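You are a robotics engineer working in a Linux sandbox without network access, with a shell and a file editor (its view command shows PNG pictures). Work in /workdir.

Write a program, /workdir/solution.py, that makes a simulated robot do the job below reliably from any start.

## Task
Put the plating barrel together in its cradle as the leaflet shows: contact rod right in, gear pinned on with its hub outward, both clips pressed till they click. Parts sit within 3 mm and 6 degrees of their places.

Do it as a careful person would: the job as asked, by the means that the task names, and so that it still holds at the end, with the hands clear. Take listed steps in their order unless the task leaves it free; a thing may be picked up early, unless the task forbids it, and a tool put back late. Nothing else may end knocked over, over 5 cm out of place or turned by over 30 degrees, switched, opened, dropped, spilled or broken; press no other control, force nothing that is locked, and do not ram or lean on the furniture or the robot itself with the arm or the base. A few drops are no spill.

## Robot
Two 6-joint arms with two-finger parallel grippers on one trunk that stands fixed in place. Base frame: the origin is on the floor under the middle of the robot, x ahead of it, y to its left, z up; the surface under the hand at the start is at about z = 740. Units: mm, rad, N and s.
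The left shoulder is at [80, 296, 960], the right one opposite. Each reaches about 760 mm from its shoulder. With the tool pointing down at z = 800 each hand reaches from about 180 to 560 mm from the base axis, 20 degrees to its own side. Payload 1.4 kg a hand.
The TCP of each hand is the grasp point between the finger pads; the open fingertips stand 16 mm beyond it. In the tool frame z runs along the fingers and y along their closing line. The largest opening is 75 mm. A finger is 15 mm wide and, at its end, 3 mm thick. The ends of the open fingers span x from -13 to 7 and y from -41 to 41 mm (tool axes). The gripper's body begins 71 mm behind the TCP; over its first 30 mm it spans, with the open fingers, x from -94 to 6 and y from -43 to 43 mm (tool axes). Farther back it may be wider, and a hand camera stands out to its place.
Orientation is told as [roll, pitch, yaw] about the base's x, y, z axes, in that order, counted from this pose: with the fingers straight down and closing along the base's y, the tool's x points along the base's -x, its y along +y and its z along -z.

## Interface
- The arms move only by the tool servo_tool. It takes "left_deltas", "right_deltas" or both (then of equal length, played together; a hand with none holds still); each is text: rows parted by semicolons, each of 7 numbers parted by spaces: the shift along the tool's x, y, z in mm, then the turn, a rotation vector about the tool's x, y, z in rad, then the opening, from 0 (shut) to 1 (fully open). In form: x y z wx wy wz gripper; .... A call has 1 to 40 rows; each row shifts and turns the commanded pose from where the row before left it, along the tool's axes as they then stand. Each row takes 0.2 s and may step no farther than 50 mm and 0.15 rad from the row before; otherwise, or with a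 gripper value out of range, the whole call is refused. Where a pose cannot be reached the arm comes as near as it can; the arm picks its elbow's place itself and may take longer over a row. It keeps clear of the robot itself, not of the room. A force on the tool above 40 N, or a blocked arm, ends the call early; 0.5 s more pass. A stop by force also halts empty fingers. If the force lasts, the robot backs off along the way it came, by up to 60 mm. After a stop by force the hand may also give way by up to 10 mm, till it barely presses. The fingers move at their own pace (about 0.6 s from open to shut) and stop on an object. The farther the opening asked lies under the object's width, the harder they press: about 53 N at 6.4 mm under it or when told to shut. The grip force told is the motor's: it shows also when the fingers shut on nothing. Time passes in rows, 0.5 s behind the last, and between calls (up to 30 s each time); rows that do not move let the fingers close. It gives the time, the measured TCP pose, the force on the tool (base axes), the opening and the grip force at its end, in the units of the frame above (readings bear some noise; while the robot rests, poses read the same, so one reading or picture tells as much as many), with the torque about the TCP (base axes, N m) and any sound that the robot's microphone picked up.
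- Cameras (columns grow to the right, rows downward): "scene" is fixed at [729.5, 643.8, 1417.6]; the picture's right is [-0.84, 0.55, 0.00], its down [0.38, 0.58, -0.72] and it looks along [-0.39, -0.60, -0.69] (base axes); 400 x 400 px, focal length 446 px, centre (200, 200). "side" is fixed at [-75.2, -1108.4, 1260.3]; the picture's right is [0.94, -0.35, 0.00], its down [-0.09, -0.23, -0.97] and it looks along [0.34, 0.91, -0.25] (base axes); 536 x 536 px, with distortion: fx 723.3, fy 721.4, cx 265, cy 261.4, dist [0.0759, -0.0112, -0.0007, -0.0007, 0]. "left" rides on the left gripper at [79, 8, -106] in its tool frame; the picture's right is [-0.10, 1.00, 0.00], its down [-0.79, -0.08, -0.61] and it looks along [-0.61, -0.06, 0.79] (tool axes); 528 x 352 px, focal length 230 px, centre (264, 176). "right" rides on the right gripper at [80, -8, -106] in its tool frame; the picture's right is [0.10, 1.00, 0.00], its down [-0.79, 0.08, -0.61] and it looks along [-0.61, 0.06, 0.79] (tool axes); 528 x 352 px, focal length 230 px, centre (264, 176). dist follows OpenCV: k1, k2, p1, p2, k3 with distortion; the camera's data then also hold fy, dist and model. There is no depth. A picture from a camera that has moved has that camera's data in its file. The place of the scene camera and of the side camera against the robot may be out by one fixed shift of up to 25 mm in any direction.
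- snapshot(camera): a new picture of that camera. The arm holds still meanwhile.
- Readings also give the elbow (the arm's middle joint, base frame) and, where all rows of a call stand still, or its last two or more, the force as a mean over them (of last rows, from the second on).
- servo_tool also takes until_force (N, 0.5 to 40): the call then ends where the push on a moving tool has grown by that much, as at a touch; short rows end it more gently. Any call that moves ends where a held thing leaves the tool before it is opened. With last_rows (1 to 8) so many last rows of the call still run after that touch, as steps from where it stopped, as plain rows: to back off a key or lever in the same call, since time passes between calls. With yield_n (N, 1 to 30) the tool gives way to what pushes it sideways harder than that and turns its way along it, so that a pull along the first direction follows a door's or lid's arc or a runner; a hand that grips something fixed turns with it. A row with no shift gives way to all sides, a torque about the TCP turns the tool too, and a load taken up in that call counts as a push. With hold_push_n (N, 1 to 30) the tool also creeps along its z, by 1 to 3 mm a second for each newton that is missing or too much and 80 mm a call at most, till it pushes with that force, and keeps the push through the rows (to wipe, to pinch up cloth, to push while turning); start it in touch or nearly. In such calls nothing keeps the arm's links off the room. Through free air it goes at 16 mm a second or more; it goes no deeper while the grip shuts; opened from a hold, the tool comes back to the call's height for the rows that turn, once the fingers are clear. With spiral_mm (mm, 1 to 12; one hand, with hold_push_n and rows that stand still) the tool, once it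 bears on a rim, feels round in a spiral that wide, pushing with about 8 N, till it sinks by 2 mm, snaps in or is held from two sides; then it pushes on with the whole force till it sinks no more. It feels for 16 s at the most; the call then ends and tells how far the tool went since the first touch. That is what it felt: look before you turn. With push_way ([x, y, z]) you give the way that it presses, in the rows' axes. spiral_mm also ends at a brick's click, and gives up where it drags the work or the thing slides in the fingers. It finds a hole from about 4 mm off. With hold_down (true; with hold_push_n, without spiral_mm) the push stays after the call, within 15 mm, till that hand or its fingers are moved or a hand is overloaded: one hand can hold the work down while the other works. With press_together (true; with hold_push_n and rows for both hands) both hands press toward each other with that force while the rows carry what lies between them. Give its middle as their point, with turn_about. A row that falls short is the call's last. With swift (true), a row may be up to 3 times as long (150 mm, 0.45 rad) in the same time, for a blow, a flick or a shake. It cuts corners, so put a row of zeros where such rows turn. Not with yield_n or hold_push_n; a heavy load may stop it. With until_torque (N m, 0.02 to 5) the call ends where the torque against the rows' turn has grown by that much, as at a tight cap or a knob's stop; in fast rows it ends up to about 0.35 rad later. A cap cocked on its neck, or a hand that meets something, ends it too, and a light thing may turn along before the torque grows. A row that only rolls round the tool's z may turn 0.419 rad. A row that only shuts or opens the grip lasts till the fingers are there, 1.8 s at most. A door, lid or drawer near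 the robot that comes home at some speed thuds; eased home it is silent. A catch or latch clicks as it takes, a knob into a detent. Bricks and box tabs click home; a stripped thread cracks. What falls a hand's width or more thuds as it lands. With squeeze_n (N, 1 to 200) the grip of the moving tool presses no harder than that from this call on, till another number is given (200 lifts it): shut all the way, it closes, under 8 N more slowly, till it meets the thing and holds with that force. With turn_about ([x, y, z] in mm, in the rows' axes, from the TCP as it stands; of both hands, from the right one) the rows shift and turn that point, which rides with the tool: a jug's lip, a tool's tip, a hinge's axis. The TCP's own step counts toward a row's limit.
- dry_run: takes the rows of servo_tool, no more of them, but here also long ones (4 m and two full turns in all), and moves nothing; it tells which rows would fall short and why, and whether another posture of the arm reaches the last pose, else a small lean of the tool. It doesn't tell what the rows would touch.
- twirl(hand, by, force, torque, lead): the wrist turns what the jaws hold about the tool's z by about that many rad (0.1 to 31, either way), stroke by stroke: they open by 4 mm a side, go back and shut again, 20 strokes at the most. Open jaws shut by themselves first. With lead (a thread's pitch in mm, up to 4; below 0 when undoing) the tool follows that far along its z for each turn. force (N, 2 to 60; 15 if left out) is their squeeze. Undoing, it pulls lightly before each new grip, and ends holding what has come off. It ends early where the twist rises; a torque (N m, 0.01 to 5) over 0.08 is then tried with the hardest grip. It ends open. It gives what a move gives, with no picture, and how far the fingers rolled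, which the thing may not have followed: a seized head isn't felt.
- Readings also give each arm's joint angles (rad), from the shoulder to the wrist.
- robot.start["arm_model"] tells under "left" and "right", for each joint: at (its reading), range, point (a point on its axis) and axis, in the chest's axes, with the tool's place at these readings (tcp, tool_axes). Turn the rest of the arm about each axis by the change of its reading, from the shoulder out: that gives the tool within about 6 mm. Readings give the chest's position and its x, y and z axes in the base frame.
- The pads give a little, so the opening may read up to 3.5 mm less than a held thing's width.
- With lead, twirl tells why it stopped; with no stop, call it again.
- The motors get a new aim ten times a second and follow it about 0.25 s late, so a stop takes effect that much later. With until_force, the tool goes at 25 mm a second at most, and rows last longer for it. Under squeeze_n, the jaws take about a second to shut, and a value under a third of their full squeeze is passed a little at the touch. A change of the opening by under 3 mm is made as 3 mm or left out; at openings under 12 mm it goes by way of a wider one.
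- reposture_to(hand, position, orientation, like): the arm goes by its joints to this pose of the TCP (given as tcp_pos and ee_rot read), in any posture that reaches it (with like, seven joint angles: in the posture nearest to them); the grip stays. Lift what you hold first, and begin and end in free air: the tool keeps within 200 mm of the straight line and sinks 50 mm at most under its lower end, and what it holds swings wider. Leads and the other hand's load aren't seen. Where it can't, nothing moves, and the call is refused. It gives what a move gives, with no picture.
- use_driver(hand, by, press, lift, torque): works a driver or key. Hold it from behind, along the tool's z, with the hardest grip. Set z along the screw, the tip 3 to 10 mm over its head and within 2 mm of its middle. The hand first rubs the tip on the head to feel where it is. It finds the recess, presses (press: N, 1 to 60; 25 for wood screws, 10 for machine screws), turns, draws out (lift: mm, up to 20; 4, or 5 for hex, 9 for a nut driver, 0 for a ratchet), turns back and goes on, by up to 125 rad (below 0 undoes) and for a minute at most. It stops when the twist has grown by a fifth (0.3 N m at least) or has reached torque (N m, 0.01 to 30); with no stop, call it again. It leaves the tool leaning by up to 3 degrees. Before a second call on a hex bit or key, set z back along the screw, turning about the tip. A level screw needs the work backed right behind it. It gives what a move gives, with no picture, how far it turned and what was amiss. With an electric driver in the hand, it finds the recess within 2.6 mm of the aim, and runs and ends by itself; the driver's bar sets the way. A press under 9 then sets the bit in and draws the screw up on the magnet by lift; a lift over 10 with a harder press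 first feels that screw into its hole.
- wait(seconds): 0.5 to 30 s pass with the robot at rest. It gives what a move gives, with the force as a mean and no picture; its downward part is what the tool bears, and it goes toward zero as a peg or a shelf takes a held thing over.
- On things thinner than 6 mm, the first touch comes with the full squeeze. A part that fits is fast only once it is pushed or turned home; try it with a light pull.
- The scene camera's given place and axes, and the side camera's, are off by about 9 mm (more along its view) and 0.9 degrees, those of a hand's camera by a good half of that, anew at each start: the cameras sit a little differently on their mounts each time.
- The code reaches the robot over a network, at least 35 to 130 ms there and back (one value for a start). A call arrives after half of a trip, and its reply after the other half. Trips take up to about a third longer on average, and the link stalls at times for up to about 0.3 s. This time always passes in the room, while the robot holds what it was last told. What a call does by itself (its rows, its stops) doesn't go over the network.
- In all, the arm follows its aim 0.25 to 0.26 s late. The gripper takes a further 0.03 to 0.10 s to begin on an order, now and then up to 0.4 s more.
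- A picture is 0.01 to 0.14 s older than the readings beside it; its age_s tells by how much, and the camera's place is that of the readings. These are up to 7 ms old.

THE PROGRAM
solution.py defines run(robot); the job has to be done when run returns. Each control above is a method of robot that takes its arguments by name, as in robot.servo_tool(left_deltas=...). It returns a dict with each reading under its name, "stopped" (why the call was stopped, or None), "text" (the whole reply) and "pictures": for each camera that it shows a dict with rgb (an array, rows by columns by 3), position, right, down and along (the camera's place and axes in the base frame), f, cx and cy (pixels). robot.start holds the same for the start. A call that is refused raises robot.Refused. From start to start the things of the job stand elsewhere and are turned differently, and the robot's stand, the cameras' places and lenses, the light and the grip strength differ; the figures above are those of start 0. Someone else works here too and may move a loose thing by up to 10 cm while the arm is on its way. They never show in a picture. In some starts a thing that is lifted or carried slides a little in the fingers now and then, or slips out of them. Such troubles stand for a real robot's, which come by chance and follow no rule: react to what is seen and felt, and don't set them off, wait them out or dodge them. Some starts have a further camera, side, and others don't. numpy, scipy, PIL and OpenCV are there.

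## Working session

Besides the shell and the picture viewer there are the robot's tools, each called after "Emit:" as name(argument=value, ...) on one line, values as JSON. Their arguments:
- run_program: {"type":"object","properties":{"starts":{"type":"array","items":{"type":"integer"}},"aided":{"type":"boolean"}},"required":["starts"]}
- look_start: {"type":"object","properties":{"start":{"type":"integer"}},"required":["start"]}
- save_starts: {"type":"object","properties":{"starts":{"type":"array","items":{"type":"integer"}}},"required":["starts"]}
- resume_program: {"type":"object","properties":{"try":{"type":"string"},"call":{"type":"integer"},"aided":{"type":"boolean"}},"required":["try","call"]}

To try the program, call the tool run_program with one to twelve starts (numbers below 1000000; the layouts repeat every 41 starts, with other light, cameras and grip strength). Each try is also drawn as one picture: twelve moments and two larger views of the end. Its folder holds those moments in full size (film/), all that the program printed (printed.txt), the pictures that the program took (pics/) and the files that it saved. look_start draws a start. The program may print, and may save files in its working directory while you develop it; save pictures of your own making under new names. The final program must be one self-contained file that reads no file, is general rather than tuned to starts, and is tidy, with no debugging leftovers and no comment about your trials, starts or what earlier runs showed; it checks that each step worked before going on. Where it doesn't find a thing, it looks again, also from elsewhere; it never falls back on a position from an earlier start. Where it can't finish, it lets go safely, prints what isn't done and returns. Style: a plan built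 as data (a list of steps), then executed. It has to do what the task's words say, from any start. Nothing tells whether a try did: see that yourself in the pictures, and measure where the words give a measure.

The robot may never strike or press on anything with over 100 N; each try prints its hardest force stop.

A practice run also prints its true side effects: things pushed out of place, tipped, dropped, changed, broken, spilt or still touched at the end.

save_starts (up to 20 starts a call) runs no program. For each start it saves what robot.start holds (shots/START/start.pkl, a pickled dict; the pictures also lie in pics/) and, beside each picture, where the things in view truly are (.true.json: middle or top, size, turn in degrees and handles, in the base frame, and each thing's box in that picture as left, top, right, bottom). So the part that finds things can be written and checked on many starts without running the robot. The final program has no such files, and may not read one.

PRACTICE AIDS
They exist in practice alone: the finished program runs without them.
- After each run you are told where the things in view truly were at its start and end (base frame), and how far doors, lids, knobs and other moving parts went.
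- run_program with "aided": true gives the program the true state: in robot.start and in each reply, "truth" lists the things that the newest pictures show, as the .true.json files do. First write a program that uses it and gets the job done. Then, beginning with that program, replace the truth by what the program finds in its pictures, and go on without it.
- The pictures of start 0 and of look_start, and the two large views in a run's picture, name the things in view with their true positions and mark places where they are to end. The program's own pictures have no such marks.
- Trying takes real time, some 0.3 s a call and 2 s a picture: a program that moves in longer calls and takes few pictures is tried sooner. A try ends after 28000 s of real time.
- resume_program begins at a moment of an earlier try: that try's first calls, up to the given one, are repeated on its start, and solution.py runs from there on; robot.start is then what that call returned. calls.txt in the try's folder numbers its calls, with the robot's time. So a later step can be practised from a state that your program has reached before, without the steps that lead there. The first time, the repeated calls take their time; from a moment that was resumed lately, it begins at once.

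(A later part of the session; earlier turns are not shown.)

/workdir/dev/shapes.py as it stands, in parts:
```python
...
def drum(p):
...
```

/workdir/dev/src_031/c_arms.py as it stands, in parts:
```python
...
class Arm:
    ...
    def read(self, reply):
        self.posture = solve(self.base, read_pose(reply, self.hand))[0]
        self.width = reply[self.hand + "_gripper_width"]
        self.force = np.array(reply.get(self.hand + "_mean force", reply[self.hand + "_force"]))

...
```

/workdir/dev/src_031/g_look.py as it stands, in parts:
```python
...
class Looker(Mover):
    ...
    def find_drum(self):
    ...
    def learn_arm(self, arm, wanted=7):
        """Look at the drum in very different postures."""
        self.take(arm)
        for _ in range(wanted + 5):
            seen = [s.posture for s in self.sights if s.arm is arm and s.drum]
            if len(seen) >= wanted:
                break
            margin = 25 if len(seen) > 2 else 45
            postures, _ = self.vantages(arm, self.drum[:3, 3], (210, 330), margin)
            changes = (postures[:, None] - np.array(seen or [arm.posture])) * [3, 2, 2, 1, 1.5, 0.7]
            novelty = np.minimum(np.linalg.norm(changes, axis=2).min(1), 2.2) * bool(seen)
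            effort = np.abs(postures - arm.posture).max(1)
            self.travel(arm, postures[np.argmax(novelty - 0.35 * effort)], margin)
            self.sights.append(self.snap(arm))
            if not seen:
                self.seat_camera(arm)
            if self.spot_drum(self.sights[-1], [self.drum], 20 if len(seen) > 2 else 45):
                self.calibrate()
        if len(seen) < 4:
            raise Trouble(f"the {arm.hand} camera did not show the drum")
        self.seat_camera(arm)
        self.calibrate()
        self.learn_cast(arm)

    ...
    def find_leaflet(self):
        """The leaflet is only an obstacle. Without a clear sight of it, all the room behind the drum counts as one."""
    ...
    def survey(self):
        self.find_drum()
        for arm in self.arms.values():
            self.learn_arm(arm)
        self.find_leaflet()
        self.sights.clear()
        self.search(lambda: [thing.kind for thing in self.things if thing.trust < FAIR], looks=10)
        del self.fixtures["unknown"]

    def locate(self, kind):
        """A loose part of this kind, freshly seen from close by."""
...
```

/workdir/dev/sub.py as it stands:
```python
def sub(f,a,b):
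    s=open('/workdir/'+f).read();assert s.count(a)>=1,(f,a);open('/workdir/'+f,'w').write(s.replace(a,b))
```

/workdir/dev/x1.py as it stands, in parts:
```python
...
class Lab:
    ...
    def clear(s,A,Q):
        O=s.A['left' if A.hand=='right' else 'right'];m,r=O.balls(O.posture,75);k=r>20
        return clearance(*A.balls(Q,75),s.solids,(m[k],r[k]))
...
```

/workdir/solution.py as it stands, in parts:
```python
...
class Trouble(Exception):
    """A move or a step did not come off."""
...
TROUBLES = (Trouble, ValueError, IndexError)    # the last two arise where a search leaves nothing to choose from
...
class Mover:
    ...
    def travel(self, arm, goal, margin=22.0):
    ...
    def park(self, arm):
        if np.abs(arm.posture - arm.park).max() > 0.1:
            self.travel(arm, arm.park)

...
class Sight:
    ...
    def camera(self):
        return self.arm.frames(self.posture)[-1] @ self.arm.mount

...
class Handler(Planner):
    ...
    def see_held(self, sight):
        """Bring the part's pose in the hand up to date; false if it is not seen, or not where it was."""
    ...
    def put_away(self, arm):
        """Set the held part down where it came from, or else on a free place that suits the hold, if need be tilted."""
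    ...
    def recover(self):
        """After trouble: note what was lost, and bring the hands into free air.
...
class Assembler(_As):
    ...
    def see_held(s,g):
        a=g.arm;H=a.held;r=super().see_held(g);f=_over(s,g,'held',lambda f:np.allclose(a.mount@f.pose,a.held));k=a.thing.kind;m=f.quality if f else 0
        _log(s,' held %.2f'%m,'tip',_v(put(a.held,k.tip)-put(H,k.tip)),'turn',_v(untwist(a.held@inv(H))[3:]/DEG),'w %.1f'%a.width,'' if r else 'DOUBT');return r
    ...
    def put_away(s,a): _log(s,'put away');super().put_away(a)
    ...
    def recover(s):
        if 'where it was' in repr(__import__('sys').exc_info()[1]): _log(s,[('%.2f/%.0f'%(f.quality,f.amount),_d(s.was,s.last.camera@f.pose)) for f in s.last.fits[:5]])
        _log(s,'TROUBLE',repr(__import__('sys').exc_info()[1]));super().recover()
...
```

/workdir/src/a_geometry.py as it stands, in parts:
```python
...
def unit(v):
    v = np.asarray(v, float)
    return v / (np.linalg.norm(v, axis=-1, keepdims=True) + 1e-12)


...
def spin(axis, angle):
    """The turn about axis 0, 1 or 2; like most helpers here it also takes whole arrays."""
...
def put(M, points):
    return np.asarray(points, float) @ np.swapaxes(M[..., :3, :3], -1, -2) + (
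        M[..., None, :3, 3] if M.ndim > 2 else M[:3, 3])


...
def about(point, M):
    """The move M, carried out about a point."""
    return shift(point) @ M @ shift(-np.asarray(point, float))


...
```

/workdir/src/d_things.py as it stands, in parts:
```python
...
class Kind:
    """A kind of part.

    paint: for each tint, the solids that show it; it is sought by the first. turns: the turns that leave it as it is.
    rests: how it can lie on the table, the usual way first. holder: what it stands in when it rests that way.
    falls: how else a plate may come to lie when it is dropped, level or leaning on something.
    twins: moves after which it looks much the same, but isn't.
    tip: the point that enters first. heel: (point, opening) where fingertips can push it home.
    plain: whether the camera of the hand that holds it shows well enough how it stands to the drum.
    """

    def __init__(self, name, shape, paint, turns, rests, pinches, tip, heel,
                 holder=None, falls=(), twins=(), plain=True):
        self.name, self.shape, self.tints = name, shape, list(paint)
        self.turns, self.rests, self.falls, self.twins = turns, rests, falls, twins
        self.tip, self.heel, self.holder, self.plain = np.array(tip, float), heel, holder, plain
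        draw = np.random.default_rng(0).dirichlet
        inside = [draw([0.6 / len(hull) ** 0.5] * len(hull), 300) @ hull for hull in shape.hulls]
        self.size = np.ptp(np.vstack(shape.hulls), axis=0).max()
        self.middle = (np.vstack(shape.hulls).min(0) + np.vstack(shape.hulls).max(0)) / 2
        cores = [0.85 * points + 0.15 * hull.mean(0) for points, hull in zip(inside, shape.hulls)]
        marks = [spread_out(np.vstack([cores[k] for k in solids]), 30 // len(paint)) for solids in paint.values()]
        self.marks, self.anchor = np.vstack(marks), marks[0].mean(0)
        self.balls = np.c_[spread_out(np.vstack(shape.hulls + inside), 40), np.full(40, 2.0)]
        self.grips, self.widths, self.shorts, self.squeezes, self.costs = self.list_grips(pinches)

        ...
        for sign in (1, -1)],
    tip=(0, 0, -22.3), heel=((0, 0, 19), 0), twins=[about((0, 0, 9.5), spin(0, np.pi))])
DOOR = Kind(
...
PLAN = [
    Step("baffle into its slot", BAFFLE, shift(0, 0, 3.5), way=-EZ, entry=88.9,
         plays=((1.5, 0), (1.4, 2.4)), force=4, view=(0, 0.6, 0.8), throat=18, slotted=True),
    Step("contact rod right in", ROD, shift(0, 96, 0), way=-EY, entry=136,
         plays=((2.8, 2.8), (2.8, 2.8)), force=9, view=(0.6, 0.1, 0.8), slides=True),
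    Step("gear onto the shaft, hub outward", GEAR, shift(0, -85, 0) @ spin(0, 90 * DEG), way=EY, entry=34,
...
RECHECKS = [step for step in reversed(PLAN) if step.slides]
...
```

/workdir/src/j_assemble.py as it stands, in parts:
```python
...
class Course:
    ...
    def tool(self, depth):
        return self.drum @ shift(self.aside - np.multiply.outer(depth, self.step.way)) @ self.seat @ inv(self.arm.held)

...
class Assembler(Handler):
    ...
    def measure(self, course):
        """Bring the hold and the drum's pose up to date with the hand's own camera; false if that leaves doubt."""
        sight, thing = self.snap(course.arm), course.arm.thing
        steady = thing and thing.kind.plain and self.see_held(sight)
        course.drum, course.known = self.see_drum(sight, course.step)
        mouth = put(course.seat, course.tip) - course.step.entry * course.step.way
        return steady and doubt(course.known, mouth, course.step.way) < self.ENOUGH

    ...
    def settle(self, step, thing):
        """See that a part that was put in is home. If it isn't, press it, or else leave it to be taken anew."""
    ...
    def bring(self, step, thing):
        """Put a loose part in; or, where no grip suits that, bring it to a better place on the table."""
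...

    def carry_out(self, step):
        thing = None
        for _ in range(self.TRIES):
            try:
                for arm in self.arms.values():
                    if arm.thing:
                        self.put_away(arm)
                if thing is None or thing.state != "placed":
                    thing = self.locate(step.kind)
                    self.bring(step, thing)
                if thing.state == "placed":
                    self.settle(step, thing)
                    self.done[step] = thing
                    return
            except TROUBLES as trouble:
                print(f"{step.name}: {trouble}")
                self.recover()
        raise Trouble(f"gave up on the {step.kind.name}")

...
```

```bash
cd /workdir; cp -r src dev/src_035; cat > /tmp/e.py <<'EOF'
exec(open('/workdir/dev/sub.py').read())
sub('src/d_things.py','''    plain: whether the camera of the hand that holds it shows well enough how it stands to the drum.
''','''    plain: whether the camera of the hand that holds it shows well enough how it stands to the drum.
    slim: that camera shows its tilt between the pads only when it looks along it.
''')
sub('src/d_things.py','''holder=None, falls=(), twins=(), plain=True):
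        self.name, self.shape, self.tints = name, shape, list(paint)
''','''holder=None, falls=(), twins=(), plain=True, slim=False):
        self.name, self.shape, self.tints, self.slim = name, shape, list(paint), slim
''')
sub('src/d_things.py','''twins=[about((0, 0, 9.5), spin(0, np.pi))])''','''twins=[about((0, 0, 9.5), spin(0, np.pi))], slim=True)''')
sub('src/j_assemble.py','''        steady = thing and thing.kind.plain and self.see_held(sight)
''','''        steady = thing and thing.kind.plain and self.see_held(sight)
        if steady and thing.kind.slim:
            steady = unit(put(course.arm.tool(), course.point) - sight.camera[:3, 3]) @ course.way > 0.75
''')
sub('src/g_look.py','''            self.travel(arm, postures[np.argmax(novelty - 0.35 * effort)], margin)
''','''            try:
                self.travel(arm, postures[np.argmax(novelty - 0.35 * effort)], margin)
            except NoWay:
                self.park(arm)
                continue
''')
sub('src/g_look.py','''        self.find_drum()
        for arm in self.arms.values():
            self.learn_arm(arm)
        self.find_leaflet()
        self.sights.clear()
''','''        """Find the drum, the leaflet and the parts; called again, it goes on from where it was broken off."""
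        if self.drum is None:
            self.find_drum()
        if "leaflet" not in self.fixtures:
            for arm in self.arms.values():
                self.learn_arm(arm)
            self.find_leaflet()
            self.sights.clear()
''')
s=open('src/j_assemble.py').read()
i=s.index('    def carry_out(self, step):')
s=s[:i]+'''    def persist(self, name, tries, action):
        """Try an action till it comes off, with a recovery after each failure; false if it never does."""
        for _ in range(tries):
            try:
                action()
                return True
            except TROUBLES as trouble:
                print(f"{name}: {trouble}")
                self.recover()
        return False

    def carry_out(self, step):
        thing = None
        for _ in range(self.TRIES):
            try:
                for arm in self.arms.values():
                    if arm.thing:
                        self.put_away(arm)
                if thing is None or thing.state != "placed":
                    thing = self.locate(step.kind)
                    self.bring(step, thing)
                if thing.state == "placed":
                    self.settle(step, thing)
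                    self.done[step] = thing
                    return
            except TROUBLES as trouble:
                print(f"{step.name}: {trouble}")
                self.recover()
        raise Trouble(f"gave up on the {step.kind.name}")

    def recheck(self, step):
        """See that a part is still home now that all the others are in, and press it home again if it isn't."""
        thing = self.done.pop(step)
        if self.persist(step.name, 3, lambda: self.settle(step, thing)):
            self.done[step] = thing

    def withdraw(self, arm):
        """Set down what the hand still holds, and take it away."""
        if arm.thing:
            self.put_away(arm)
        self.park(arm)

    def finish(self):
        for arm in self.arms.values():
            self.persist(f"{arm.hand} hand away", 2, lambda: self.withdraw(arm))


def run(robot):
    assembler = Assembler(robot)
    try:
        if not assembler.persist("first look", 4, assembler.survey):
            raise Trouble("gave up on the first look")
        for step in PLAN:
            assembler.carry_out(step)
        for step in RECHECKS:
            assembler.recheck(step)
    except TROUBLES as trouble:
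        print(trouble)
    assembler.finish()
    undone = [step.name for step in PLAN if step not in assembler.done]
    print("Not done: " + "; ".join(undone) if undone else "The barrel is put together.")
'''
open('src/j_assemble.py','w').write(s)
EOF
python /tmp/e.py && cat src/*.py > solution.py && python -m py_compile solution.py && awk 'length>120' solution.py; cat src/c_arms.py; sed -n 1,40p src/a_geometry.py
```

```text
# ---------------------------------------------------------------- the arms' bodies and their errors

def finger_points():
    """Points on one finger (y counts outward from its pad), each with the room it is given."""
    rows = []
    for z, back, thick, room in ((18, -8, 2.4, 0), (12, -13, 3.3, 0), (5, -19, 4.4, 0.5), (-3, -27, 5.5, 1),
                                 (-12, -35, 6.7, 1.5), (-22, -43, 11, 2.5), (-32, -53, 15.5, 3.5),
                                 (-44, -66, 21, 5), (-56, -84, 25, 6)):
        xs = np.linspace(6, back, 2 + int((6 - back) / (10 + 2 * room)))
        rows += [(x + 1.4, y, z - 1.8, room) for x in xs for y in (room, thick)]
    return np.array(rows)


FINGER = finger_points()
PALM = np.array([(x, y, -84, 19) for x in (-80, -56, -32, -8) for y in (-29, 0, 29)]
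                + [(x, y, z, 6.6) for x in (-91, 3) for y in (-40, 0, 40) for z in (-71, -98)]
                + [(-44, 0, z, 36) for z in (-115, -140, -170, -195)] + [(-82, 0, -108, 17)]
                + [(87, y, -117, 20) for y in (-7, 7)] + [(x, 0, -119, 15.5) for x in (8, 32, 56)], float)
LIMBS = {1: [(0, 0, z, 55) for z in (110, 160, 210, 264)],
         2: [(x, 0, 60, 48) for x in (0, 50, 100, 150, 200, 245)],
         3: [(0, 0, -30, 48), (62, 0, -74, 46)]}
WEIGHTS = ((1, (0, 0, 150), 12), (2, (130, 0, 50), 10), (3, (20, 0, -60), 7), (5, (0, 0, -60), 8))


def hand_balls(width):
    return np.vstack([PALM] + [FINGER * [1, s, 1, 1] + [0, s * width / 2, 0, 0] for s in (1, -1)])


def gravity_loads(base, posture):
    """About how far the arm's own weight bends each joint, or takes up its play, from -1 to 1."""
    frames = chain(base, posture)
    torques = np.zeros(np.shape(posture))
    for link, middle, weight in WEIGHTS:
        at = frames[link][..., :3, :3] @ np.array(middle, float) + frames[link][..., :3, 3]
        for k in range(1, link + 1):
            moment = np.cross(at - frames[k][..., :3, 3], [0, 0, -weight])
            torques[..., k] += (moment * frames[k][..., :3, AXES[k]]).sum(-1) / 1000
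    return np.tanh(torques / [1, 20, 12, 0.3, 0.2, 1])


class Arm:
    """One arm: what it reads, what it was told, and where that truly puts its tool."""

    DOUBT = np.array([5, 3, 3, 0.005, 0.012, 0.003] + [0.04] * 6 + [1e-5, 0.02, 0.02, 0.005, 0.006, 1e-5])

    def __init__(self, hand, start):
        self.hand = hand
        self.side = 1 if hand == "left" else -1
        axis = np.add(start["chest position"], start["arm_model"][hand]["point"][0])
        self.base = shift(axis[0], axis[1], start["chest position"][2])
        self.errors = np.zeros(18)
        self.mount = nominal_mount(self.side)
        self.cast = (0.03, 0.15)
        self.opening = 75.0
        self.thing = self.held = self.gripped = None
        self.way_out = None
        self.read(start)
        self.forget_command()
        self.park = np.array([0.45 * self.side, -0.35, -0.1, -0.95, 0, 0])

    def read(self, reply):
        self.posture = solve(self.base, read_pose(reply, self.hand))[0]
        self.width = reply[self.hand + "_gripper_width"]
        self.force = np.array(reply.get(self.hand + "_mean force", reply[self.hand + "_force"]))

    def forget_command(self):
        """told is the pose last commanded, aimed the posture meant by it, trim the allowance for the joints' lag."""
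        self.told, self.aimed, self.trim = chain(self.base, self.posture)[-1], self.posture, np.zeros(6)

    @property
    def emptied(self):
        """Whether the part that the hand should hold is gone."""
        return bool(self.thing) and self.width < min(5, self.gripped / 2)

    @property
    def load(self):
        """Balls that fill what the hand holds, in the tool's frame."""
        if self.thing:
            return np.c_[put(self.held, self.thing.kind.balls[:, :3]), self.thing.kind.balls[:, 3]]

    def frames(self, posture, errors=None):
        """The true frames; the errors are those of the stand, of the joints' zeros and of the joints' give."""
        e = self.errors if errors is None else errors
        return chain(self.base @ twist(e[:6]), posture + e[6:12] + e[12:] * gravity_loads(self.base, posture))

    def tool(self):
        return self.frames(self.posture)[-1]

    def reach(self, tool):
        """The readings at which the tool truly has this pose, and their room to the joints' ends."""
        e = self.errors
        true, room = solve(self.base @ twist(e[:6]), tool)
        posture = true - e[6:12]
        posture = posture - e[12:] * gravity_loads(self.base, posture)
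        return posture, np.minimum(room, np.minimum(posture - LOW, HIGH - posture).min(-1))

    def pressing(self, tool, point, force):
        """The posture to command, so that the soft joints bring just this force to bear at a point of the tool."""
        posture = self.reach(tool)[0]
        torques = [np.cross(put(tool, point) - joint[:3, 3], force) @ joint[:3, axis]
                   for joint, axis in zip(self.frames(posture), AXES)]
        return posture + torques / STIFFNESS

    def balls(self, posture, width, load=None):
        """Balls that fill the arm, the hand and its load: middles and radii."""
        frames = self.frames(posture)
        groups = [(frames[k], np.array(rows, float)) for k, rows in LIMBS.items()]
        groups.append((frames[-1], np.vstack([hand_balls(width)] + ([] if load is None else [load]))))
        return (np.concatenate([put(M, rows[:, :3]) for M, rows in groups], -2),
                np.concatenate([rows[:, 3] for _, rows in groups]))


def clearance(middles, radii, obstacles, enough=60.0):
    """The least distance of each set of balls from obstacles: (shape, pose, growth) each."""
    points, radii = middles.reshape(-1, 3), np.broadcast_to(radii, middles.shape[:-1]).ravel()
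    least = np.full(len(points), enough)
    for shape, pose, grow in obstacles:
        ball = bound(np.vstack(shape.hulls))
        near = np.flatnonzero(np.linalg.norm(points - put(pose, ball[:3]), axis=1) - radii < ball[3] + enough)
        for some in np.array_split(near, 1 + len(near) // 10000):
            local = put(inv(pose), points[some]).T
            distance = np.min([(planes[:, :3] @ local + planes[:, 3:]).max(0) for planes in shape.solids], 0)
            least[some] = np.minimum(least[some], distance - radii[some] - grow)
    return least.reshape(middles.shape[:-1]).min(-1)


def clearance_at(poses, balls, obstacles, enough=60.0):
    """The same for one set of balls in each of many poses."""
    return np.concatenate([clearance(put(some, balls[:, :3]), balls[:, 3], obstacles, enough)
                           for some in np.array_split(poses, 1 + len(poses) // 400)])


def apart(middles, radii, centres, sizes):
    """The least distance between two sets of balls."""
    return np.min([(np.linalg.norm(middles - centres[..., k:k + 1, :], axis=-1) - radii).min(-1) - size
                   for k, size in enumerate(sizes)], 0)


def lowest(poses, balls):
    """The height of the lowest point of a set of balls in each of many poses."""
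    return np.concatenate([(some[:, 2, :3] @ balls[:, :3].T - balls[:, 3]).min(1) + some[:, 2, 3]
                           for some in np.array_split(poses, 1 + len(poses) // 2000)])
"""Puts the plating barrel together in its cradle.

The hand cameras find the drum and the parts by fitting their edges, and the sights of the drum calibrate both arms.
PLAN lists the steps. For each, a part is located, taken up, lined up by sight, felt in, pushed home and checked;
a step that doesn't come off is begun again from a fresh look. Parts that can slide are checked again at the end.

Poses are 4 x 4 matrices. Units: mm, rad, N.
"""
import itertools
from contextlib import suppress
from dataclasses import dataclass
from functools import lru_cache

import cv2
import numpy as np
from scipy.optimize import least_squares
from scipy.spatial import ConvexHull
from scipy.spatial.transform import Rotation

HANDS = ("left", "right")
DEG = np.pi / 180
EX, EY, EZ = np.eye(3)


# ---------------------------------------------------------------- geometry

def unit(v):
    v = np.asarray(v, float)
    return v / (np.linalg.norm(v, axis=-1, keepdims=True) + 1e-12)


def shift(x, y=None, z=None):
    p = np.asarray(x, float) if y is None else np.stack(np.broadcast_arrays(x, y, z), -1)
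    M = np.tile(np.eye(4), p.shape[:-1] + (1, 1))
    M[..., :3, 3] = p
    return M


def spin(axis, angle):
    """The turn about axis 0, 1 or 2; like most helpers here it also takes whole arrays."""
```

```bash
cd /workdir; cat src/h_plan.py; cat dev/rec.py; ls runs | tail -30
```

```text
# ---------------------------------------------------------------- choosing hands and grips

@dataclass(eq=False)
class Choice:
    merit: float
    arm: Arm
    grip: int               # the number of one of the part's grips
    goal: np.ndarray        # the part's pose: in the drum's frame for a seat, else in the room's
    then: "Choice" = None   # the other hand's share, if the part is passed on to it there


class Planner(Looker):
    HOVER = 26.0    # the distance from the mouth to which parts are carried
    OVERRUN = 4.0   # the room that fingers need beyond the seat, lest they bear the push for a click themselves
    SPARE = 11.0    # by so much the fingers are opened wider than a part
    ASUNDER = 90.0  # the straight way on which the hands meet and part again

    def fitness(self, arm, ways, widths, but, close, daring=0):
        """How well the arm can go through each row of tool poses; minus infinity where it cannot."""
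        if len(ways) > 300:
            halves = zip(np.array_split(ways, 2), np.array_split(widths, 2))
            return np.concatenate([self.fitness(arm, *half, but, close, daring) for half in halves])
        postures, reach = arm.reach(ways)
        reach, merits = reach.min(1), np.full(len(ways), -np.inf)
        good = (reach > 0.07) & (np.abs(np.diff(postures, axis=1)).max((1, 2)) < 0.7)
        for width in np.unique(widths[good]):
            some = np.flatnonzero(good & (widths == width))
            some = some[self.room(arm, postures[some], width, but=but, alone=True, daring=daring).min(1) > 0.3]
            wide = self.room(arm, postures[some], width, but=(*but, *close), alone=True).min(1)
            merits[some] = (0.6 + 0.45 * np.log(np.minimum(1, reach[some] / 0.3))
                            + 0.1 * np.minimum(wide, 10) + 0.25 * np.minimum(wide, 0))
        return merits - 5 * np.maximum(0, STRETCHED + 0.15 - postures[..., 2].min(1))

    def on_the_table(self, arm, thing, tools, widths):
        """The fitness of tool poses for taking the thing up, or for setting it down."""
        ways = shift(0, 0, np.array([0, 15, thing.lift])) @ tools[:, None]
        return self.fitness(arm, ways, widths + self.SPARE, [thing], ["table", thing.kind.name + " holder"], 3)

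    def at_the_seat(self, arm, thing, step):
        """For each grip the best fitness for putting the part in, and the seat's turn that gives it."""
        kind = thing.kind
        seats = step.seat @ kind.turns
        usable = np.flatnonzero(np.isfinite(kind.shorts))
        depths = np.linspace(kind.shorts[usable] - self.OVERRUN * step.clicks, step.entry + self.HOVER, 3).T
        ways = self.drum @ shift(-depths[..., None] * step.way) @ (seats[:, None] @ kind.grips[usable])[:, :, None]
        ways = ways.reshape(-1, 3, 4, 4)
        close = ["drum"] + [other for other in self.things if other.state == "placed"]
        merits = np.full((len(seats), len(kind.grips)), -np.inf)
        openings = np.tile(kind.widths[usable] + 7, len(seats))
        merits[:, usable] = self.fitness(arm, ways, openings, [thing], close).reshape(len(seats), -1)
        return merits.max(0), seats[merits.argmax(0)]

    def choose(self, thing, step):
        """The best way to put the thing in; else to set it down where there will be one. True for the former."""
        kind, tools = thing.kind, thing.pose @ thing.kind.grips
        options = [(arm, self.on_the_table(arm, thing, tools, kind.widths) - kind.costs - thing.shunned,
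                    *self.at_the_seat(arm, thing, step)) for arm in self.arms.values()]
        choices = []
        for arm, taking, placing, seats in options:
            merits = taking + placing + self.random.normal(0, 0.02, len(taking))
            k = merits.argmax()
            choices.append(Choice(merits[k], arm, k, seats[k]))
        direct = max(choices, key=lambda choice: choice.merit)
        if direct.merit > 0.3:
            return direct, True
        if thing.overturned:
            direct = max(direct, self.exchange(thing, *options), self.exchange(thing, *options[::-1]),
                         key=lambda choice: choice.merit)
        detour = self.detour(thing, options)
        if detour.merit > direct.merit + 0.8 + 0.4 * max(0, thing.detours - 1):
            return detour, False
        return direct, True

    def few(self, merits, count):
        """The numbers of some good grips that are not all alike."""
        merits = merits + self.random.normal(0, 0.25, len(merits))
        best = np.argsort(-merits)[:count]
        return best[merits[best] > -np.inf]

    def exchange(self, thing, giving, receiving, count=20000):
        """A way to take the thing with one hand and to pass it to the other in the air, which can then put it in."""
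        kind, draw = thing.kind, self.random.uniform
        (giver, taking, _, _), (taker, _, placing, seats) = giving, receiving
        placing, radii = placing - kind.costs, hand_balls(0)[:, 3]
        pairs = np.array(combos(self.few(taking, 20), self.few(placing, 60)))
        if pairs.size:
            hands = np.array([put(grip, hand_balls(width + self.SPARE)[:, :3])
                              for grip, width in zip(kind.grips, kind.widths)])
            pairs = pairs[:, apart(hands[pairs[0]], radii, hands[pairs[1]], radii) > 6]
        if not pairs.size:
            return Choice(-np.inf, None, 0, None)
        grips = self.random.choice(pairs, count, axis=1)
        poses = frame(Rotation.from_quat(self.random.normal(size=(count, 4))).as_matrix(),
                      draw((290, -90, 920), (430, 90, 1070), (count, 3))) @ shift(-kind.middle)
        merits, bodies = np.minimum(taking[grips[0]], placing[grips[1]] + 1.5), []
        for arm, grip in zip((giver, taker), grips):
            ways = (poses @ kind.grips[grip])[:, None] @ shift(0, 0, [0, -self.ASUNDER])
            left = merits > -np.inf
            merits[left] += self.fitness(arm, ways[left], kind.widths[grip[left]] + self.SPARE, [thing], []) - 1.6
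        best = np.argsort(-merits)[:200]
        for arm, grip in zip((giver, taker), grips):
            middles, radii = arm.balls(arm.reach(poses[best] @ kind.grips[grip[best]])[0], 75)
            bodies += [middles[:, radii > 15], radii[radii > 15]]
        merits[best] += 0.1 * np.minimum(0, self.arms_apart(*bodies) - 25)
        k = best[merits[best].argmax()]
        first, second = grips[:, k]
        return Choice(merits[k], giver, first, poses[k], Choice(merits[k], taker, second, seats[second]))

    def free_places(self, thing, rest, count):
        """Poses on the table, in front of the drum or beside it, well away from other things."""
        x, y, yaw = (self.random.uniform(*span, 3000) for span in ((-140, 100), (-300, 280), (-np.pi, np.pi)))
        poses = self.drum @ shift(x, y, -68) @ spin(2, yaw) @ shift(-put(rest, thing.kind.middle) * [1, 1, 0]) @ rest
        inside = put(inv(self.drum) @ poses, thing.kind.balls[:, :3])
        free = clearance_at(poses, thing.kind.balls, self.obstacles([thing])) > 18
        return poses[free & (inside[..., 0].min(1) > -155) & (inside[..., 1].max(1) < 295)][:count]

    def detour(self, thing, options):
        """A way to set the thing down elsewhere, so that it can be taken anew and put in."""
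        kind, best = thing.kind, Choice(-np.inf, None, 0, None)

        def best_for(arm, poses, grips, merits):
            pose, grip = combos(np.arange(len(poses)), grips)
            table = self.on_the_table(arm, thing, poses[pose] @ kind.grips[grip], kind.widths[grip]) + merits[grip]
            table = table.reshape(len(poses), -1)
            return table.max(1), grips[table.argmax(1)]

        for rest in kind.rests[bool(kind.holder):]:
            poses = self.free_places(thing, rest, 200)
            again = np.full(len(poses), -np.inf)
            too_low = np.where(lowest(rest @ kind.grips, hand_balls(30)) > 0.3, 0, np.inf)
            for arm, _, placing, _ in options:
                grips = self.few(placing - kind.costs - too_low, 24)
                if len(grips) and len(poses):
                    again = np.maximum(again, best_for(arm, poses, grips, placing - kind.costs)[0])
            poses, again = poses[again > -np.inf], again[again > -np.inf]
            for arm, taking, _, _ in options:
                grips = self.few(taking - too_low, 24)
                if len(grips) and len(poses):
                    merits, grips = best_for(arm, poses, grips, taking)
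                    merits = np.minimum(merits, again) + 0.2 * again
                    k = merits.argmax()
                    if merits[k] > best.merit:
                        best = Choice(merits[k], arm, grips[k], poses[k])
        return best

    def stroke(self, arm, thing):
        """The best way for the shut fingertips to draw a part out, rising lest it jam: merit, arm, six tool poses."""
        kind, fingers, tall = thing.kind, hand_balls(0)[len(PALM):], min(thing.height, 13)
        anchor = put(thing.pose, kind.anchor)
        homeward = unit((put(self.drum, (-60, 230 * np.sign(anchor[1] - self.drum[1, 3]), 0)) - anchor) * [1, 1, 0])

        def rate(figures):
            astray, back, height, azimuth, lean, roll = figures.T
            headings = spin(2, astray)[:, :3, :3] @ homeward
            starts = (shift(anchor - back[:, None] * headings) @ spin(2, azimuth) @ spin(1, -lean) @ spin(2, roll)
                      @ DOWN @ shift(0, 0, -16))
            starts[:, 2, 3] += TABLE + height - lowest(starts, fingers * [1, 1, 1, 0])
            run = (back[:, None] + 30) * headings + (tall - 2) * EZ
            ways = (shift(run[:, None] * np.c_[[0, 0, 0, 0.5, 1, 1]]) @ starts[:, None]
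                    @ shift(0, 0, [-50, -22, 0, 0, 0, -40]))
            merits = (np.cos(astray) - back / 80 - height / 15
                      + clearance_at(shift(30 * headings) @ thing.pose, kind.balls, self.obstacles([thing]), 12.0) / 15)
            beside = clearance_at(ways[:, 1:3].reshape(-1, 4, 4), fingers, [(kind.shape, thing.pose, 0)], 5.0)
            free = beside.reshape(-1, 2).min(1) > 2
            merits[free] += self.fitness(arm, shift(0, 0, 2) @ ways[free], np.zeros(free.sum()), [thing], ["table"])
            return np.where(free, merits, -np.inf), ways

        low = np.array([-1.7, 10, 0.3 * tall - 2, -1.6, 0.2, -2.1])
        high = np.array([1.7, 12 + 0.6 * kind.size, 0.6 * tall - 2, 1.6, 1.15, 2.1])
        figures = self.random.uniform(low, high, (12000, 6))
        for spread in (0.08, 0.04, 0.02):
            best = figures[np.argsort(-rate(figures)[0])[:20]]
            varied = best + self.random.normal(0, spread, (60, 20, 6)) * (high - low)
            figures = np.vstack([best, *varied]).clip(low, high)
        merits, ways = rate(figures)
        return merits.max(), arm, ways[merits.argmax()]
# development only: records every call
import pickle as _pk,time as _tm
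np.set_printoptions(suppress=True,precision=2,linewidth=200)
class Rec:
    def __init__(s,robot):
        s._r=robot;s.start=robot.start;s.Refused=robot.Refused;s.log=[];s.notes=[];s.t=0;s.truth={};s._t(robot.start)
    def _t(s,r):
        names={t['name'] for t in r.get('truth') or []}
        for n in names:
            L=[t for t in r['truth'] if t['name']==n]
            if len(L)>=len(s.truth.get(n,[])): s.truth[n]=L
    def __getattr__(s,name):
        def call(**kw):
            r=getattr(s._r,name)(**kw);s.t=r.get('t',s.t);s._t(r)
            k=dict(r)
            if name!='snapshot': k.pop('pictures',None)
            s.log.append((name,kw,k));return r
        return call
    def note(s,**kw): s.notes.append(dict(n=len(s.log),**kw))
    def save(s): _pk.dump(dict(start=s.start,log=s.log,notes=s.notes),open('log.pkl','wb'))
032_start1243
032_start1245
032_start1246
032_start1247
032_start1248
033_start1250
033_start1251
033_start1253
033_start1254
033_start1255
033_start1257
033_start1258
033_start1259
033_start1260
033_start1261
033_start1262
033_start1263
034_start1253
035_start1255
035_start1263
035_start1264
035_start1266
035_start1267
035_start1268
035_start1269
035_start1281
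035_start1286
035_start1291
035_start1298
035_start1305
```

Emit:
run_program(starts=[2050,2053,2057,2060,2064,2067,2070,2073,2077,2078,2083,2088], aided=false)

```text
start 2050: the program ran to its end; ended at 1062 s after 513 calls; force stops 0; side effects: none; picture: runs/036_start2050/film.png
truly, at the start (base frame, mm): baffle plate middle [375.0, 230.0, 785.0], turned -90.0 degrees; contact rod middle [595.0, 274.0, 755.0], turned 90.0 degrees; drive gear middle [391.0, -17.0, 749.0], turned 91.0 degrees; lock pin middle [559.0, -38.0, 746.0], turned 153.0 degrees; barrel door middle [496.0, 300.0, 753.0], turned -110.0 degrees; door clip middle [394.0, -82.0, 755.0], turned -83.0 degrees; door clip middle [463.0, -127.0, 755.0], turned 180.0 degrees
truly, at the end (base frame, mm): baffle plate middle [495.0, 100.0, 812.0], turned -94.0 degrees; contact rod middle [495.0, 144.0, 808.0], turned -2.0 degrees; drive gear middle [495.0, 6.0, 808.0], turned -62.0 degrees; lock pin middle [495.0, -11.0, 813.0], turned -170.0 degrees; barrel door middle [496.0, 100.0, 867.0], turned -90.0 degrees; door clip middle [496.0, 145.0, 867.0], turned -91.0 degrees; door clip middle [495.0, 55.0, 867.0], turned 90.0 degrees
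The barrel is put together.

start 2053: the program ran to its end; ended at 754 s after 360 calls; force stops 0; side effects: none; picture: runs/036_start2053/film.png
truly, at the start (base frame, mm): baffle plate middle [325.0, 230.0, 785.0], turned -90.0 degrees; contact rod middle [545.0, 273.0, 755.0], turned 90.0 degrees; drive gear middle [312.0, -6.0, 749.0], turned -126.0 degrees; lock pin middle [467.0, -185.0, 746.0], turned -62.0 degrees; barrel door middle [412.0, 318.0, 753.0], turned 158.0 degrees; door clip middle [456.0, -131.0, 755.0], turned 59.0 degrees; door clip middle [384.0, -100.0, 755.0], turned -141.0 degrees; barrel drum middle [445.0, 87.0, 814.0], turned -90.0 degrees; barrel leaflet middle [700.0, 131.0, 873.0], turned -93.0 degrees
truly, at the end (base frame, mm): baffle plate middle [446.0, 101.0, 812.0], turned -97.0 degrees; contact rod middle [446.0, 145.0, 808.0], turned -173.0 degrees; drive gear middle [445.0, 7.0, 808.0], turned 180.0 degrees; lock pin middle [446.0, -10.0, 813.0], turned -164.0 degrees; barrel door middle [446.0, 100.0, 867.0], turned 90.0 degrees; door clip middle [446.0, 146.0, 867.0], turned 90.0 degrees; door clip middle [445.0, 56.0, 867.0], turned -90.0 degrees
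The barrel is put together.

start 2057: the program ran to its end; ended at 820 s after 429 calls; force stops 0; side effects: none; picture: runs/036_start2057/film.png
truly, at the start (base frame, mm): baffle plate middle [325.0, 130.0, 785.0], turned -90.0 degrees; contact rod middle [545.0, 174.0, 755.0], turned 90.0 degrees; drive gear middle [340.0, -214.0, 749.0], turned -165.0 degrees; lock pin middle [526.0, -154.0, 746.0], turned -10.0 degrees; barrel door middle [322.0, -34.0, 753.0], turned -74.0 degrees; door clip middle [445.0, -187.0, 755.0], turned -93.0 degrees; door clip middle [354.0, -301.0, 755.0], turned 2.0 degrees; barrel drum middle [445.0, -13.0, 814.0], turned -90.0 degrees
truly, at the end (base frame, mm): baffle plate middle [446.0, 1.0, 812.0], turned -102.0 degrees; contact rod middle [447.0, 45.0, 808.0], turned -5.0 degrees; drive gear middle [445.0, -93.0, 808.0], turned 180.0 degrees; lock pin middle [446.0, -110.0, 813.0], turned -160.0 degrees; barrel door middle [446.0, 1.0, 867.0], turned -90.0 degrees; door clip middle [446.0, -44.0, 867.0], turned -90.0 degrees; door clip middle [446.0, 46.0, 867.0], turned 90.0 degrees
The barrel is put together.

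start 2060: the program ran to its end; ended at 1176 s after 535 calls; force stops 0; side effects: none; picture: runs/036_start2060/film.png
truly, at the start (base frame, mm): baffle plate middle [425.0, 230.0, 785.0], turned -90.0 degrees; contact rod middle [645.0, 274.0, 755.0], turned 90.0 degrees; drive gear middle [416.0, -45.0, 749.0], turned -67.0 degrees; lock pin middle [639.0, 1.0, 746.0], turned -96.0 degrees; barrel door middle [427.0, 114.0, 753.0], turned -73.0 degrees; door clip middle [521.0, -63.0, 755.0], turned -110.0 degrees; door clip middle [554.0, -216.0, 755.0], turned -25.0 degrees; barrel drum middle [545.0, 87.0, 814.0], turned -90.0 degrees
truly, at the end (base frame, mm): baffle plate middle [544.0, 99.0, 812.0], turned -100.0 degrees; contact rod middle [544.0, 143.0, 808.0], turned -17.0 degrees; drive gear middle [544.0, 4.0, 808.0], turned -65.0 degrees; lock pin middle [544.0, -13.0, 813.0], turned -17.0 degrees; barrel door middle [544.0, 98.0, 867.0], turned -90.0 degrees; door clip middle [544.0, 54.0, 867.0], turned -90.0 degrees; door clip middle [544.0, 144.0, 867.0], turned -89.0 degrees
pin through the shaft: the pin slipped out of the fingers
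The barrel is put together.

start 2064: the program ran to its end; ended at 1032 s after 497 calls; force stops 0; side effects: none; picture: runs/036_start2064/film.png
truly, at the start (base frame, mm): baffle plate middle [375.0, 80.0, 785.0], turned -90.0 degrees; contact rod middle [595.0, 123.0, 755.0], turned 90.0 degrees; drive gear middle [445.0, -182.0, 749.0], turned 95.0 degrees; lock pin middle [598.0, -129.0, 746.0], turned 179.0 degrees; barrel door middle [506.0, 151.0, 753.0], turned 75.0 degrees; door clip middle [388.0, -262.0, 755.0], turned -70.0 degrees; door clip middle [457.0, -319.0, 755.0], turned -56.0 degrees; barrel drum middle [495.0, -63.0, 814.0], turned -90.0 degrees
truly, at the end (base frame, mm): baffle plate middle [496.0, -49.0, 812.0], turned -92.0 degrees; contact rod middle [496.0, -5.0, 808.0], turned -6.0 degrees; drive gear middle [496.0, -143.0, 808.0], turned 0.0 degrees; lock pin middle [496.0, -160.0, 813.0], turned -176.0 degrees; barrel door middle [496.0, -49.0, 867.0], turned 90.0 degrees; door clip middle [496.0, -94.0, 867.0], turned 90.0 degrees; door clip middle [496.0, -4.0, 867.0], turned 90.0 degrees
door onto the collar: the door cannot be put in as it sits in the fingers
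The barrel is put together.

start 2067: the program ran to its end; ended at 852 s after 427 calls; force stops 0; side effects: none; picture: runs/036_start2067/film.png
truly, at the start (base frame, mm): baffle plate middle [375.0, 130.0, 785.0], turned -90.0 degrees; contact rod middle [595.0, 174.0, 755.0], turned 90.0 degrees; drive gear middle [447.0, -148.0, 749.0], turned 74.0 degrees; lock pin middle [660.0, -269.0, 746.0], turned 47.0 degrees; barrel door middle [356.0, 13.0, 753.0], turned -93.0 degrees; door clip middle [529.0, -174.0, 755.0], turned -162.0 degrees; door clip middle [448.0, -305.0, 755.0], turned -50.0 degrees
truly, at the end (base frame, mm): contact rod middle [494.0, 43.0, 808.0], turned -6.0 degrees; drive gear middle [494.0, -95.0, 808.0], turned 0.0 degrees; lock pin middle [494.0, -112.0, 813.0], turned 166.0 degrees; barrel door middle [495.0, -1.0, 867.0], turned -90.0 degrees; door clip middle [494.0, -46.0, 867.0], turned -90.0 degrees; door clip middle [494.0, 44.0, 867.0], turned -90.0 degrees
The barrel is put together.

start 2070: the program ran to its end; ended at 4069 s after 1262 calls; force stops 0; side effects: none; picture: runs/036_start2070/film.png
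truly, at the start (base frame, mm): baffle plate middle [475.0, 180.0, 785.0], turned -90.0 degrees; contact rod middle [695.0, 224.0, 755.0], turned 90.0 degrees; drive gear middle [467.0, -78.0, 749.0], turned -78.0 degrees; lock pin middle [637.0, -65.0, 746.0], turned -69.0 degrees; barrel door middle [495.0, 64.0, 753.0], turned 96.0 degrees; door clip middle [569.0, -113.0, 755.0], turned -94.0 degrees; door clip middle [488.0, -214.0, 755.0], turned -178.0 degrees; barrel drum middle [595.0, 37.0, 814.0], turned -90.0 degrees
truly, at the end (base frame, mm): baffle plate middle [595.0, 50.0, 812.0], turned -95.0 degrees; contact rod middle [596.0, 94.0, 808.0], turned -175.0 degrees; drive gear middle [593.0, -43.0, 808.0], turned 179.0 degrees; lock pin middle [601.0, -64.0, 813.0], turned -90.0 degrees; barrel door middle [495.0, 64.0, 753.0], turned 96.0 degrees; door clip middle [569.0, -113.0, 755.0], turned -94.0 degrees; door clip middle [488.0, -214.0, 755.0], turned -178.0 degrees
pin through the shaft: the pin is not in its place
pin through the shaft: the pin was not found
pin through the shaft: the pin was not found
pin through the shaft: the pin was not found
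pin through the shaft: the pin was not found
pin through the shaft: the pin was not found
pin through the shaft: the pin was not found
pin through the shaft: the pin was not found
pin through the shaft: no hand can reach the pin
pin through the shaft: the pin was not found
pin through the shaft: the pin was not found
pin through the shaft: the pin was not found
gave up on the pin
Not done: pin through the shaft; door onto the collar; clip at the gear's end; clip at the rod's end

start 2073: the program ran to its end; ended at 935 s after 430 calls; force stops 0; side effects: none; picture: runs/036_start2073/film.png
truly, at the start (base frame, mm): baffle plate middle [275.0, 180.0, 785.0], turned -90.0 degrees; contact rod middle [495.0, 224.0, 755.0], turned 90.0 degrees; drive gear middle [252.0, -93.0, 749.0], turned 106.0 degrees; lock pin middle [326.0, -126.0, 746.0], turned -80.0 degrees; barrel door middle [258.0, 76.0, 753.0], turned -129.0 degrees; door clip middle [503.0, -54.0, 755.0], turned -2.0 degrees; door clip middle [407.0, -156.0, 755.0], turned 146.0 degrees; barrel drum middle [395.0, 37.0, 814.0], turned -90.0 degrees; barrel leaflet middle [667.0, -15.0, 873.0], turned -93.0 degrees
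truly, at the end (base frame, mm): baffle plate middle [395.0, 52.0, 812.0], turned -95.0 degrees; contact rod middle [395.0, 95.0, 808.0], turned -174.0 degrees; drive gear middle [395.0, -43.0, 808.0], turned 151.0 degrees; lock pin middle [395.0, -60.0, 813.0], turned 156.0 degrees; barrel door middle [395.0, 51.0, 867.0], turned -90.0 degrees; door clip middle [395.0, 6.0, 867.0], turned -90.0 degrees; door clip middle [395.0, 96.0, 867.0], turned -90.0 degrees
The barrel is put together.

start 2077: the program ran to its end; ended at 857 s after 421 calls; force stops 0; side effects: none; picture: runs/036_start2077/film.png
truly, at the start (base frame, mm): baffle plate middle [275.0, 280.0, 785.0], turned -90.0 degrees; contact rod middle [495.0, 323.0, 755.0], turned 90.0 degrees; drive gear middle [251.0, 19.0, 749.0], turned 6.0 degrees; lock pin middle [493.0, 147.0, 746.0], turned 176.0 degrees; barrel door middle [268.0, 191.0, 753.0], turned -172.0 degrees; door clip middle [446.0, -6.0, 755.0], turned -76.0 degrees; door clip middle [274.0, -40.0, 755.0], turned -90.0 degrees; barrel drum middle [395.0, 137.0, 814.0], turned -90.0 degrees; barrel leaflet middle [631.0, 120.0, 873.0], turned -91.0 degrees
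truly, at the end (base frame, mm): baffle plate middle [395.0, 150.0, 812.0], turned -91.0 degrees; contact rod middle [394.0, 195.0, 808.0], turned -174.0 degrees; drive gear middle [396.0, 57.0, 808.0], turned 0.0 degrees; lock pin middle [396.0, 39.0, 813.0], turned 135.0 degrees; barrel door middle [395.0, 150.0, 867.0], turned -90.0 degrees; door clip middle [395.0, 106.0, 867.0], turned -90.0 degrees; door clip middle [395.0, 196.0, 867.0], turned -90.0 degrees
The barrel is put together.

start 2078: the program ran to its end; ended at 895 s after 465 calls; force stops 0; side effects: none; picture: runs/036_start2078/film.png
truly, at the start (base frame, mm): baffle plate middle [375.0, 230.0, 785.0], turned -90.0 degrees; contact rod middle [595.0, 274.0, 755.0], turned 90.0 degrees; drive gear middle [367.0, -86.0, 749.0], turned -75.0 degrees; lock pin middle [750.0, -142.0, 746.0], turned -143.0 degrees; barrel door middle [377.0, 53.0, 753.0], turned 101.0 degrees; door clip middle [496.0, -104.0, 755.0], turned -116.0 degrees; door clip middle [457.0, -195.0, 755.0], turned -69.0 degrees
truly, at the end (base frame, mm): baffle plate middle [495.0, 101.0, 812.0], turned -94.0 degrees; contact rod middle [495.0, 145.0, 808.0], turned -174.0 degrees; drive gear middle [495.0, 7.0, 808.0], turned 152.0 degrees; lock pin middle [495.0, -10.0, 813.0], turned 61.0 degrees; barrel door middle [495.0, 102.0, 867.0], turned 90.0 degrees; door clip middle [495.0, 146.0, 867.0], turned -90.0 degrees; door clip middle [495.0, 56.0, 867.0], turned 90.0 degrees
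The barrel is put together.

start 2083: the program ran to its end; ended at 784 s after 398 calls; force stops 0; side effects: none; picture: runs/036_start2083/film.png
truly, at the start (base frame, mm): baffle plate middle [375.0, 130.0, 785.0], turned -90.0 degrees; contact rod middle [595.0, 174.0, 755.0], turned 90.0 degrees; drive gear middle [374.0, -122.0, 749.0], turned 11.0 degrees; lock pin middle [604.0, -74.0, 746.0], turned 144.0 degrees; barrel door middle [425.0, 250.0, 753.0], turned 169.0 degrees; door clip middle [423.0, -215.0, 755.0], turned -109.0 degrees; door clip middle [403.0, -306.0, 755.0], turned 1.0 degrees; barrel drum middle [495.0, -13.0, 814.0], turned -90.0 degrees
truly, at the end (base frame, mm): baffle plate middle [495.0, 0.0, 812.0], turned -95.0 degrees; contact rod middle [495.0, 43.0, 808.0], turned -6.0 degrees; drive gear middle [494.0, -95.0, 808.0], turned 114.0 degrees; lock pin middle [493.0, -111.0, 813.0], turned -174.0 degrees; barrel door middle [495.0, -1.0, 867.0], turned 90.0 degrees; door clip middle [495.0, 44.0, 867.0], turned -90.0 degrees; door clip middle [494.0, -46.0, 867.0], turned 90.0 degrees
The barrel is put together.

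start 2088: the program ran to its end; ended at 787 s after 401 calls; force stops 0; side effects: none; picture: runs/036_start2088/film.png
truly, at the start (base frame, mm): baffle plate middle [325.0, 130.0, 785.0], turned -90.0 degrees; contact rod middle [545.0, 174.0, 755.0], turned 90.0 degrees; drive gear middle [290.0, -246.0, 749.0], turned 149.0 degrees; lock pin middle [548.0, -124.0, 746.0], turned -174.0 degrees; barrel door middle [351.0, 201.0, 753.0], turned 162.0 degrees; door clip middle [473.0, -172.0, 755.0], turned -87.0 degrees; door clip middle [402.0, -240.0, 755.0], turned -144.0 degrees; barrel drum middle [445.0, -13.0, 814.0], turned -90.0 degrees
truly, at the end (base frame, mm): baffle plate middle [445.0, 1.0, 812.0], turned -95.0 degrees; contact rod middle [445.0, 44.0, 808.0], turned -174.0 degrees; drive gear middle [446.0, -93.0, 808.0], turned 0.0 degrees; lock pin middle [446.0, -111.0, 813.0], turned 83.0 degrees; barrel door middle [445.0, 0.0, 867.0], turned 90.0 degrees; door clip middle [445.0, 46.0, 867.0], turned -90.0 degrees; door clip middle [445.0, -44.0, 867.0], turned -90.0 degrees
pin through the shaft: the pin slipped out of the fingers
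The barrel is put together.
```

```bash
cd /workdir; cp solution.py dev/solution_036.py; cp -r src dev/src_036; ls runs/036_start2070 runs/036_start2070/pics | head -40; ls runs/036_start2070/pics | wc -l; cat dev/mm.py; head -c 1500 runs/036_start2070/calls.txt
```

```text
runs/036_start2070:
calls.txt
film
film.png
pics
printed.txt
solution.py

runs/036_start2070/pics:
000_left.json
000_left.png
000_right.json
000_right.png
000_scene.json
000_scene.png
000_side.json
000_side.png
004_left.json
004_left.png
007_left.json
007_left.png
009_left.json
009_left.png
012_left.json
012_left.png
015_left.json
015_left.png
017_left.json
017_left.png
020_left.json
020_left.png
022_left.json
022_left.png
027_right.json
027_right.png
030_right.json
030_right.png
032_right.json
032_right.png
035_right.json
860
# usage: mm.py rundir first last [cols] [width]  -> v/m.png : montage of the program's own pictures
import sys,glob,os,cv2,numpy as np
d='/workdir/runs/'+sys.argv[1]+'/pics/';a,b=int(sys.argv[2]),int(sys.argv[3]);cols=int(sys.argv[4]) if len(sys.argv)>4 else 5;W=int(sys.argv[5]) if len(sys.argv)>5 else 1600//cols
F=[f for f in sorted(glob.glob(d+'*.png')) if a<=int(os.path.basename(f).split('_')[0])<=b]
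ims=[]
for f in F:
    im=cv2.resize(cv2.imread(f),(W,W*2//3),interpolation=cv2.INTER_AREA);cv2.putText(im,os.path.basename(f)[:-4],(4,14),0,.5,(0,255,255),1);ims.append(im)
while len(ims)%cols: ims.append(ims[0]*0)
cv2.imwrite('/workdir/v/m.png',np.vstack([np.hstack(ims[i:i+cols]) for i in range(0,len(ims),cols)]));print(len(F))
1 4.7 s servo_tool
2 7.9 s servo_tool
3 8.0 s snapshot
4 18.2 s servo_tool
5 18.3 s snapshot
6 22.7 s servo_tool
7 22.8 s snapshot
8 25.7 s servo_tool
9 25.8 s snapshot
10 32.8 s servo_tool
11 32.8 s snapshot
12 35.8 s servo_tool
13 35.8 s snapshot
14 39.9 s servo_tool
15 40.0 s snapshot
16 43.5 s servo_tool
17 43.5 s snapshot
18 51.6 s servo_tool
19 56.9 s servo_tool
20 57.0 s snapshot
21 62.0 s servo_tool
22 62.0 s snapshot
23 65.7 s servo_tool
24 65.7 s snapshot
25 72.9 s servo_tool
26 73.0 s snapshot
27 76.9 s servo_tool
28 77.0 s snapshot
29 81.4 s servo_tool
30 81.5 s snapshot
31 85.3 s servo_tool
32 85.4 s snapshot
33 96.3 s servo_tool
34 96.4 s snapshot
35 104.7 s servo_tool
36 111.1 s servo_tool
37 111.2 s snapshot
38 122.1 s servo_tool
39 130.1 s servo_tool
40 130.2 s snapshot
41 135.9 s servo_tool
42 135.9 s snapshot
43 143.6 s servo_tool
44 148.4 s servo_tool
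45 148.4 s snapshot
46 157.5 s servo_tool
47 166.2 s servo_tool
48 166.2 s snapshot
49 177.9 s servo_tool
50 184.5 s servo_tool
51 184.6 s snapshot
52 193.6 s servo_tool
53 199.9 s servo_tool
54 200.0 s snapshot
55 203.6 s servo_tool
56 203.7 s snapshot
57 212.8 s servo_tool
58 218.0 s servo_tool
59 218.1 s snapshot
60 226.2 s servo_tool
61 226.2 s snapshot
62 228.0 s servo_tool
63 228.9 s servo_tool
64 229.9 s servo_tool
65 230.9 s servo_tool
66 231.8 s servo_tool
67 232.8 s servo_tool
68 234.0 s servo_tool
69 235.9 s servo_tool
70 239.5 s servo_tool
71 240.9 s servo_tool
72 241.9 s servo_tool
73 241.9 s sna
```

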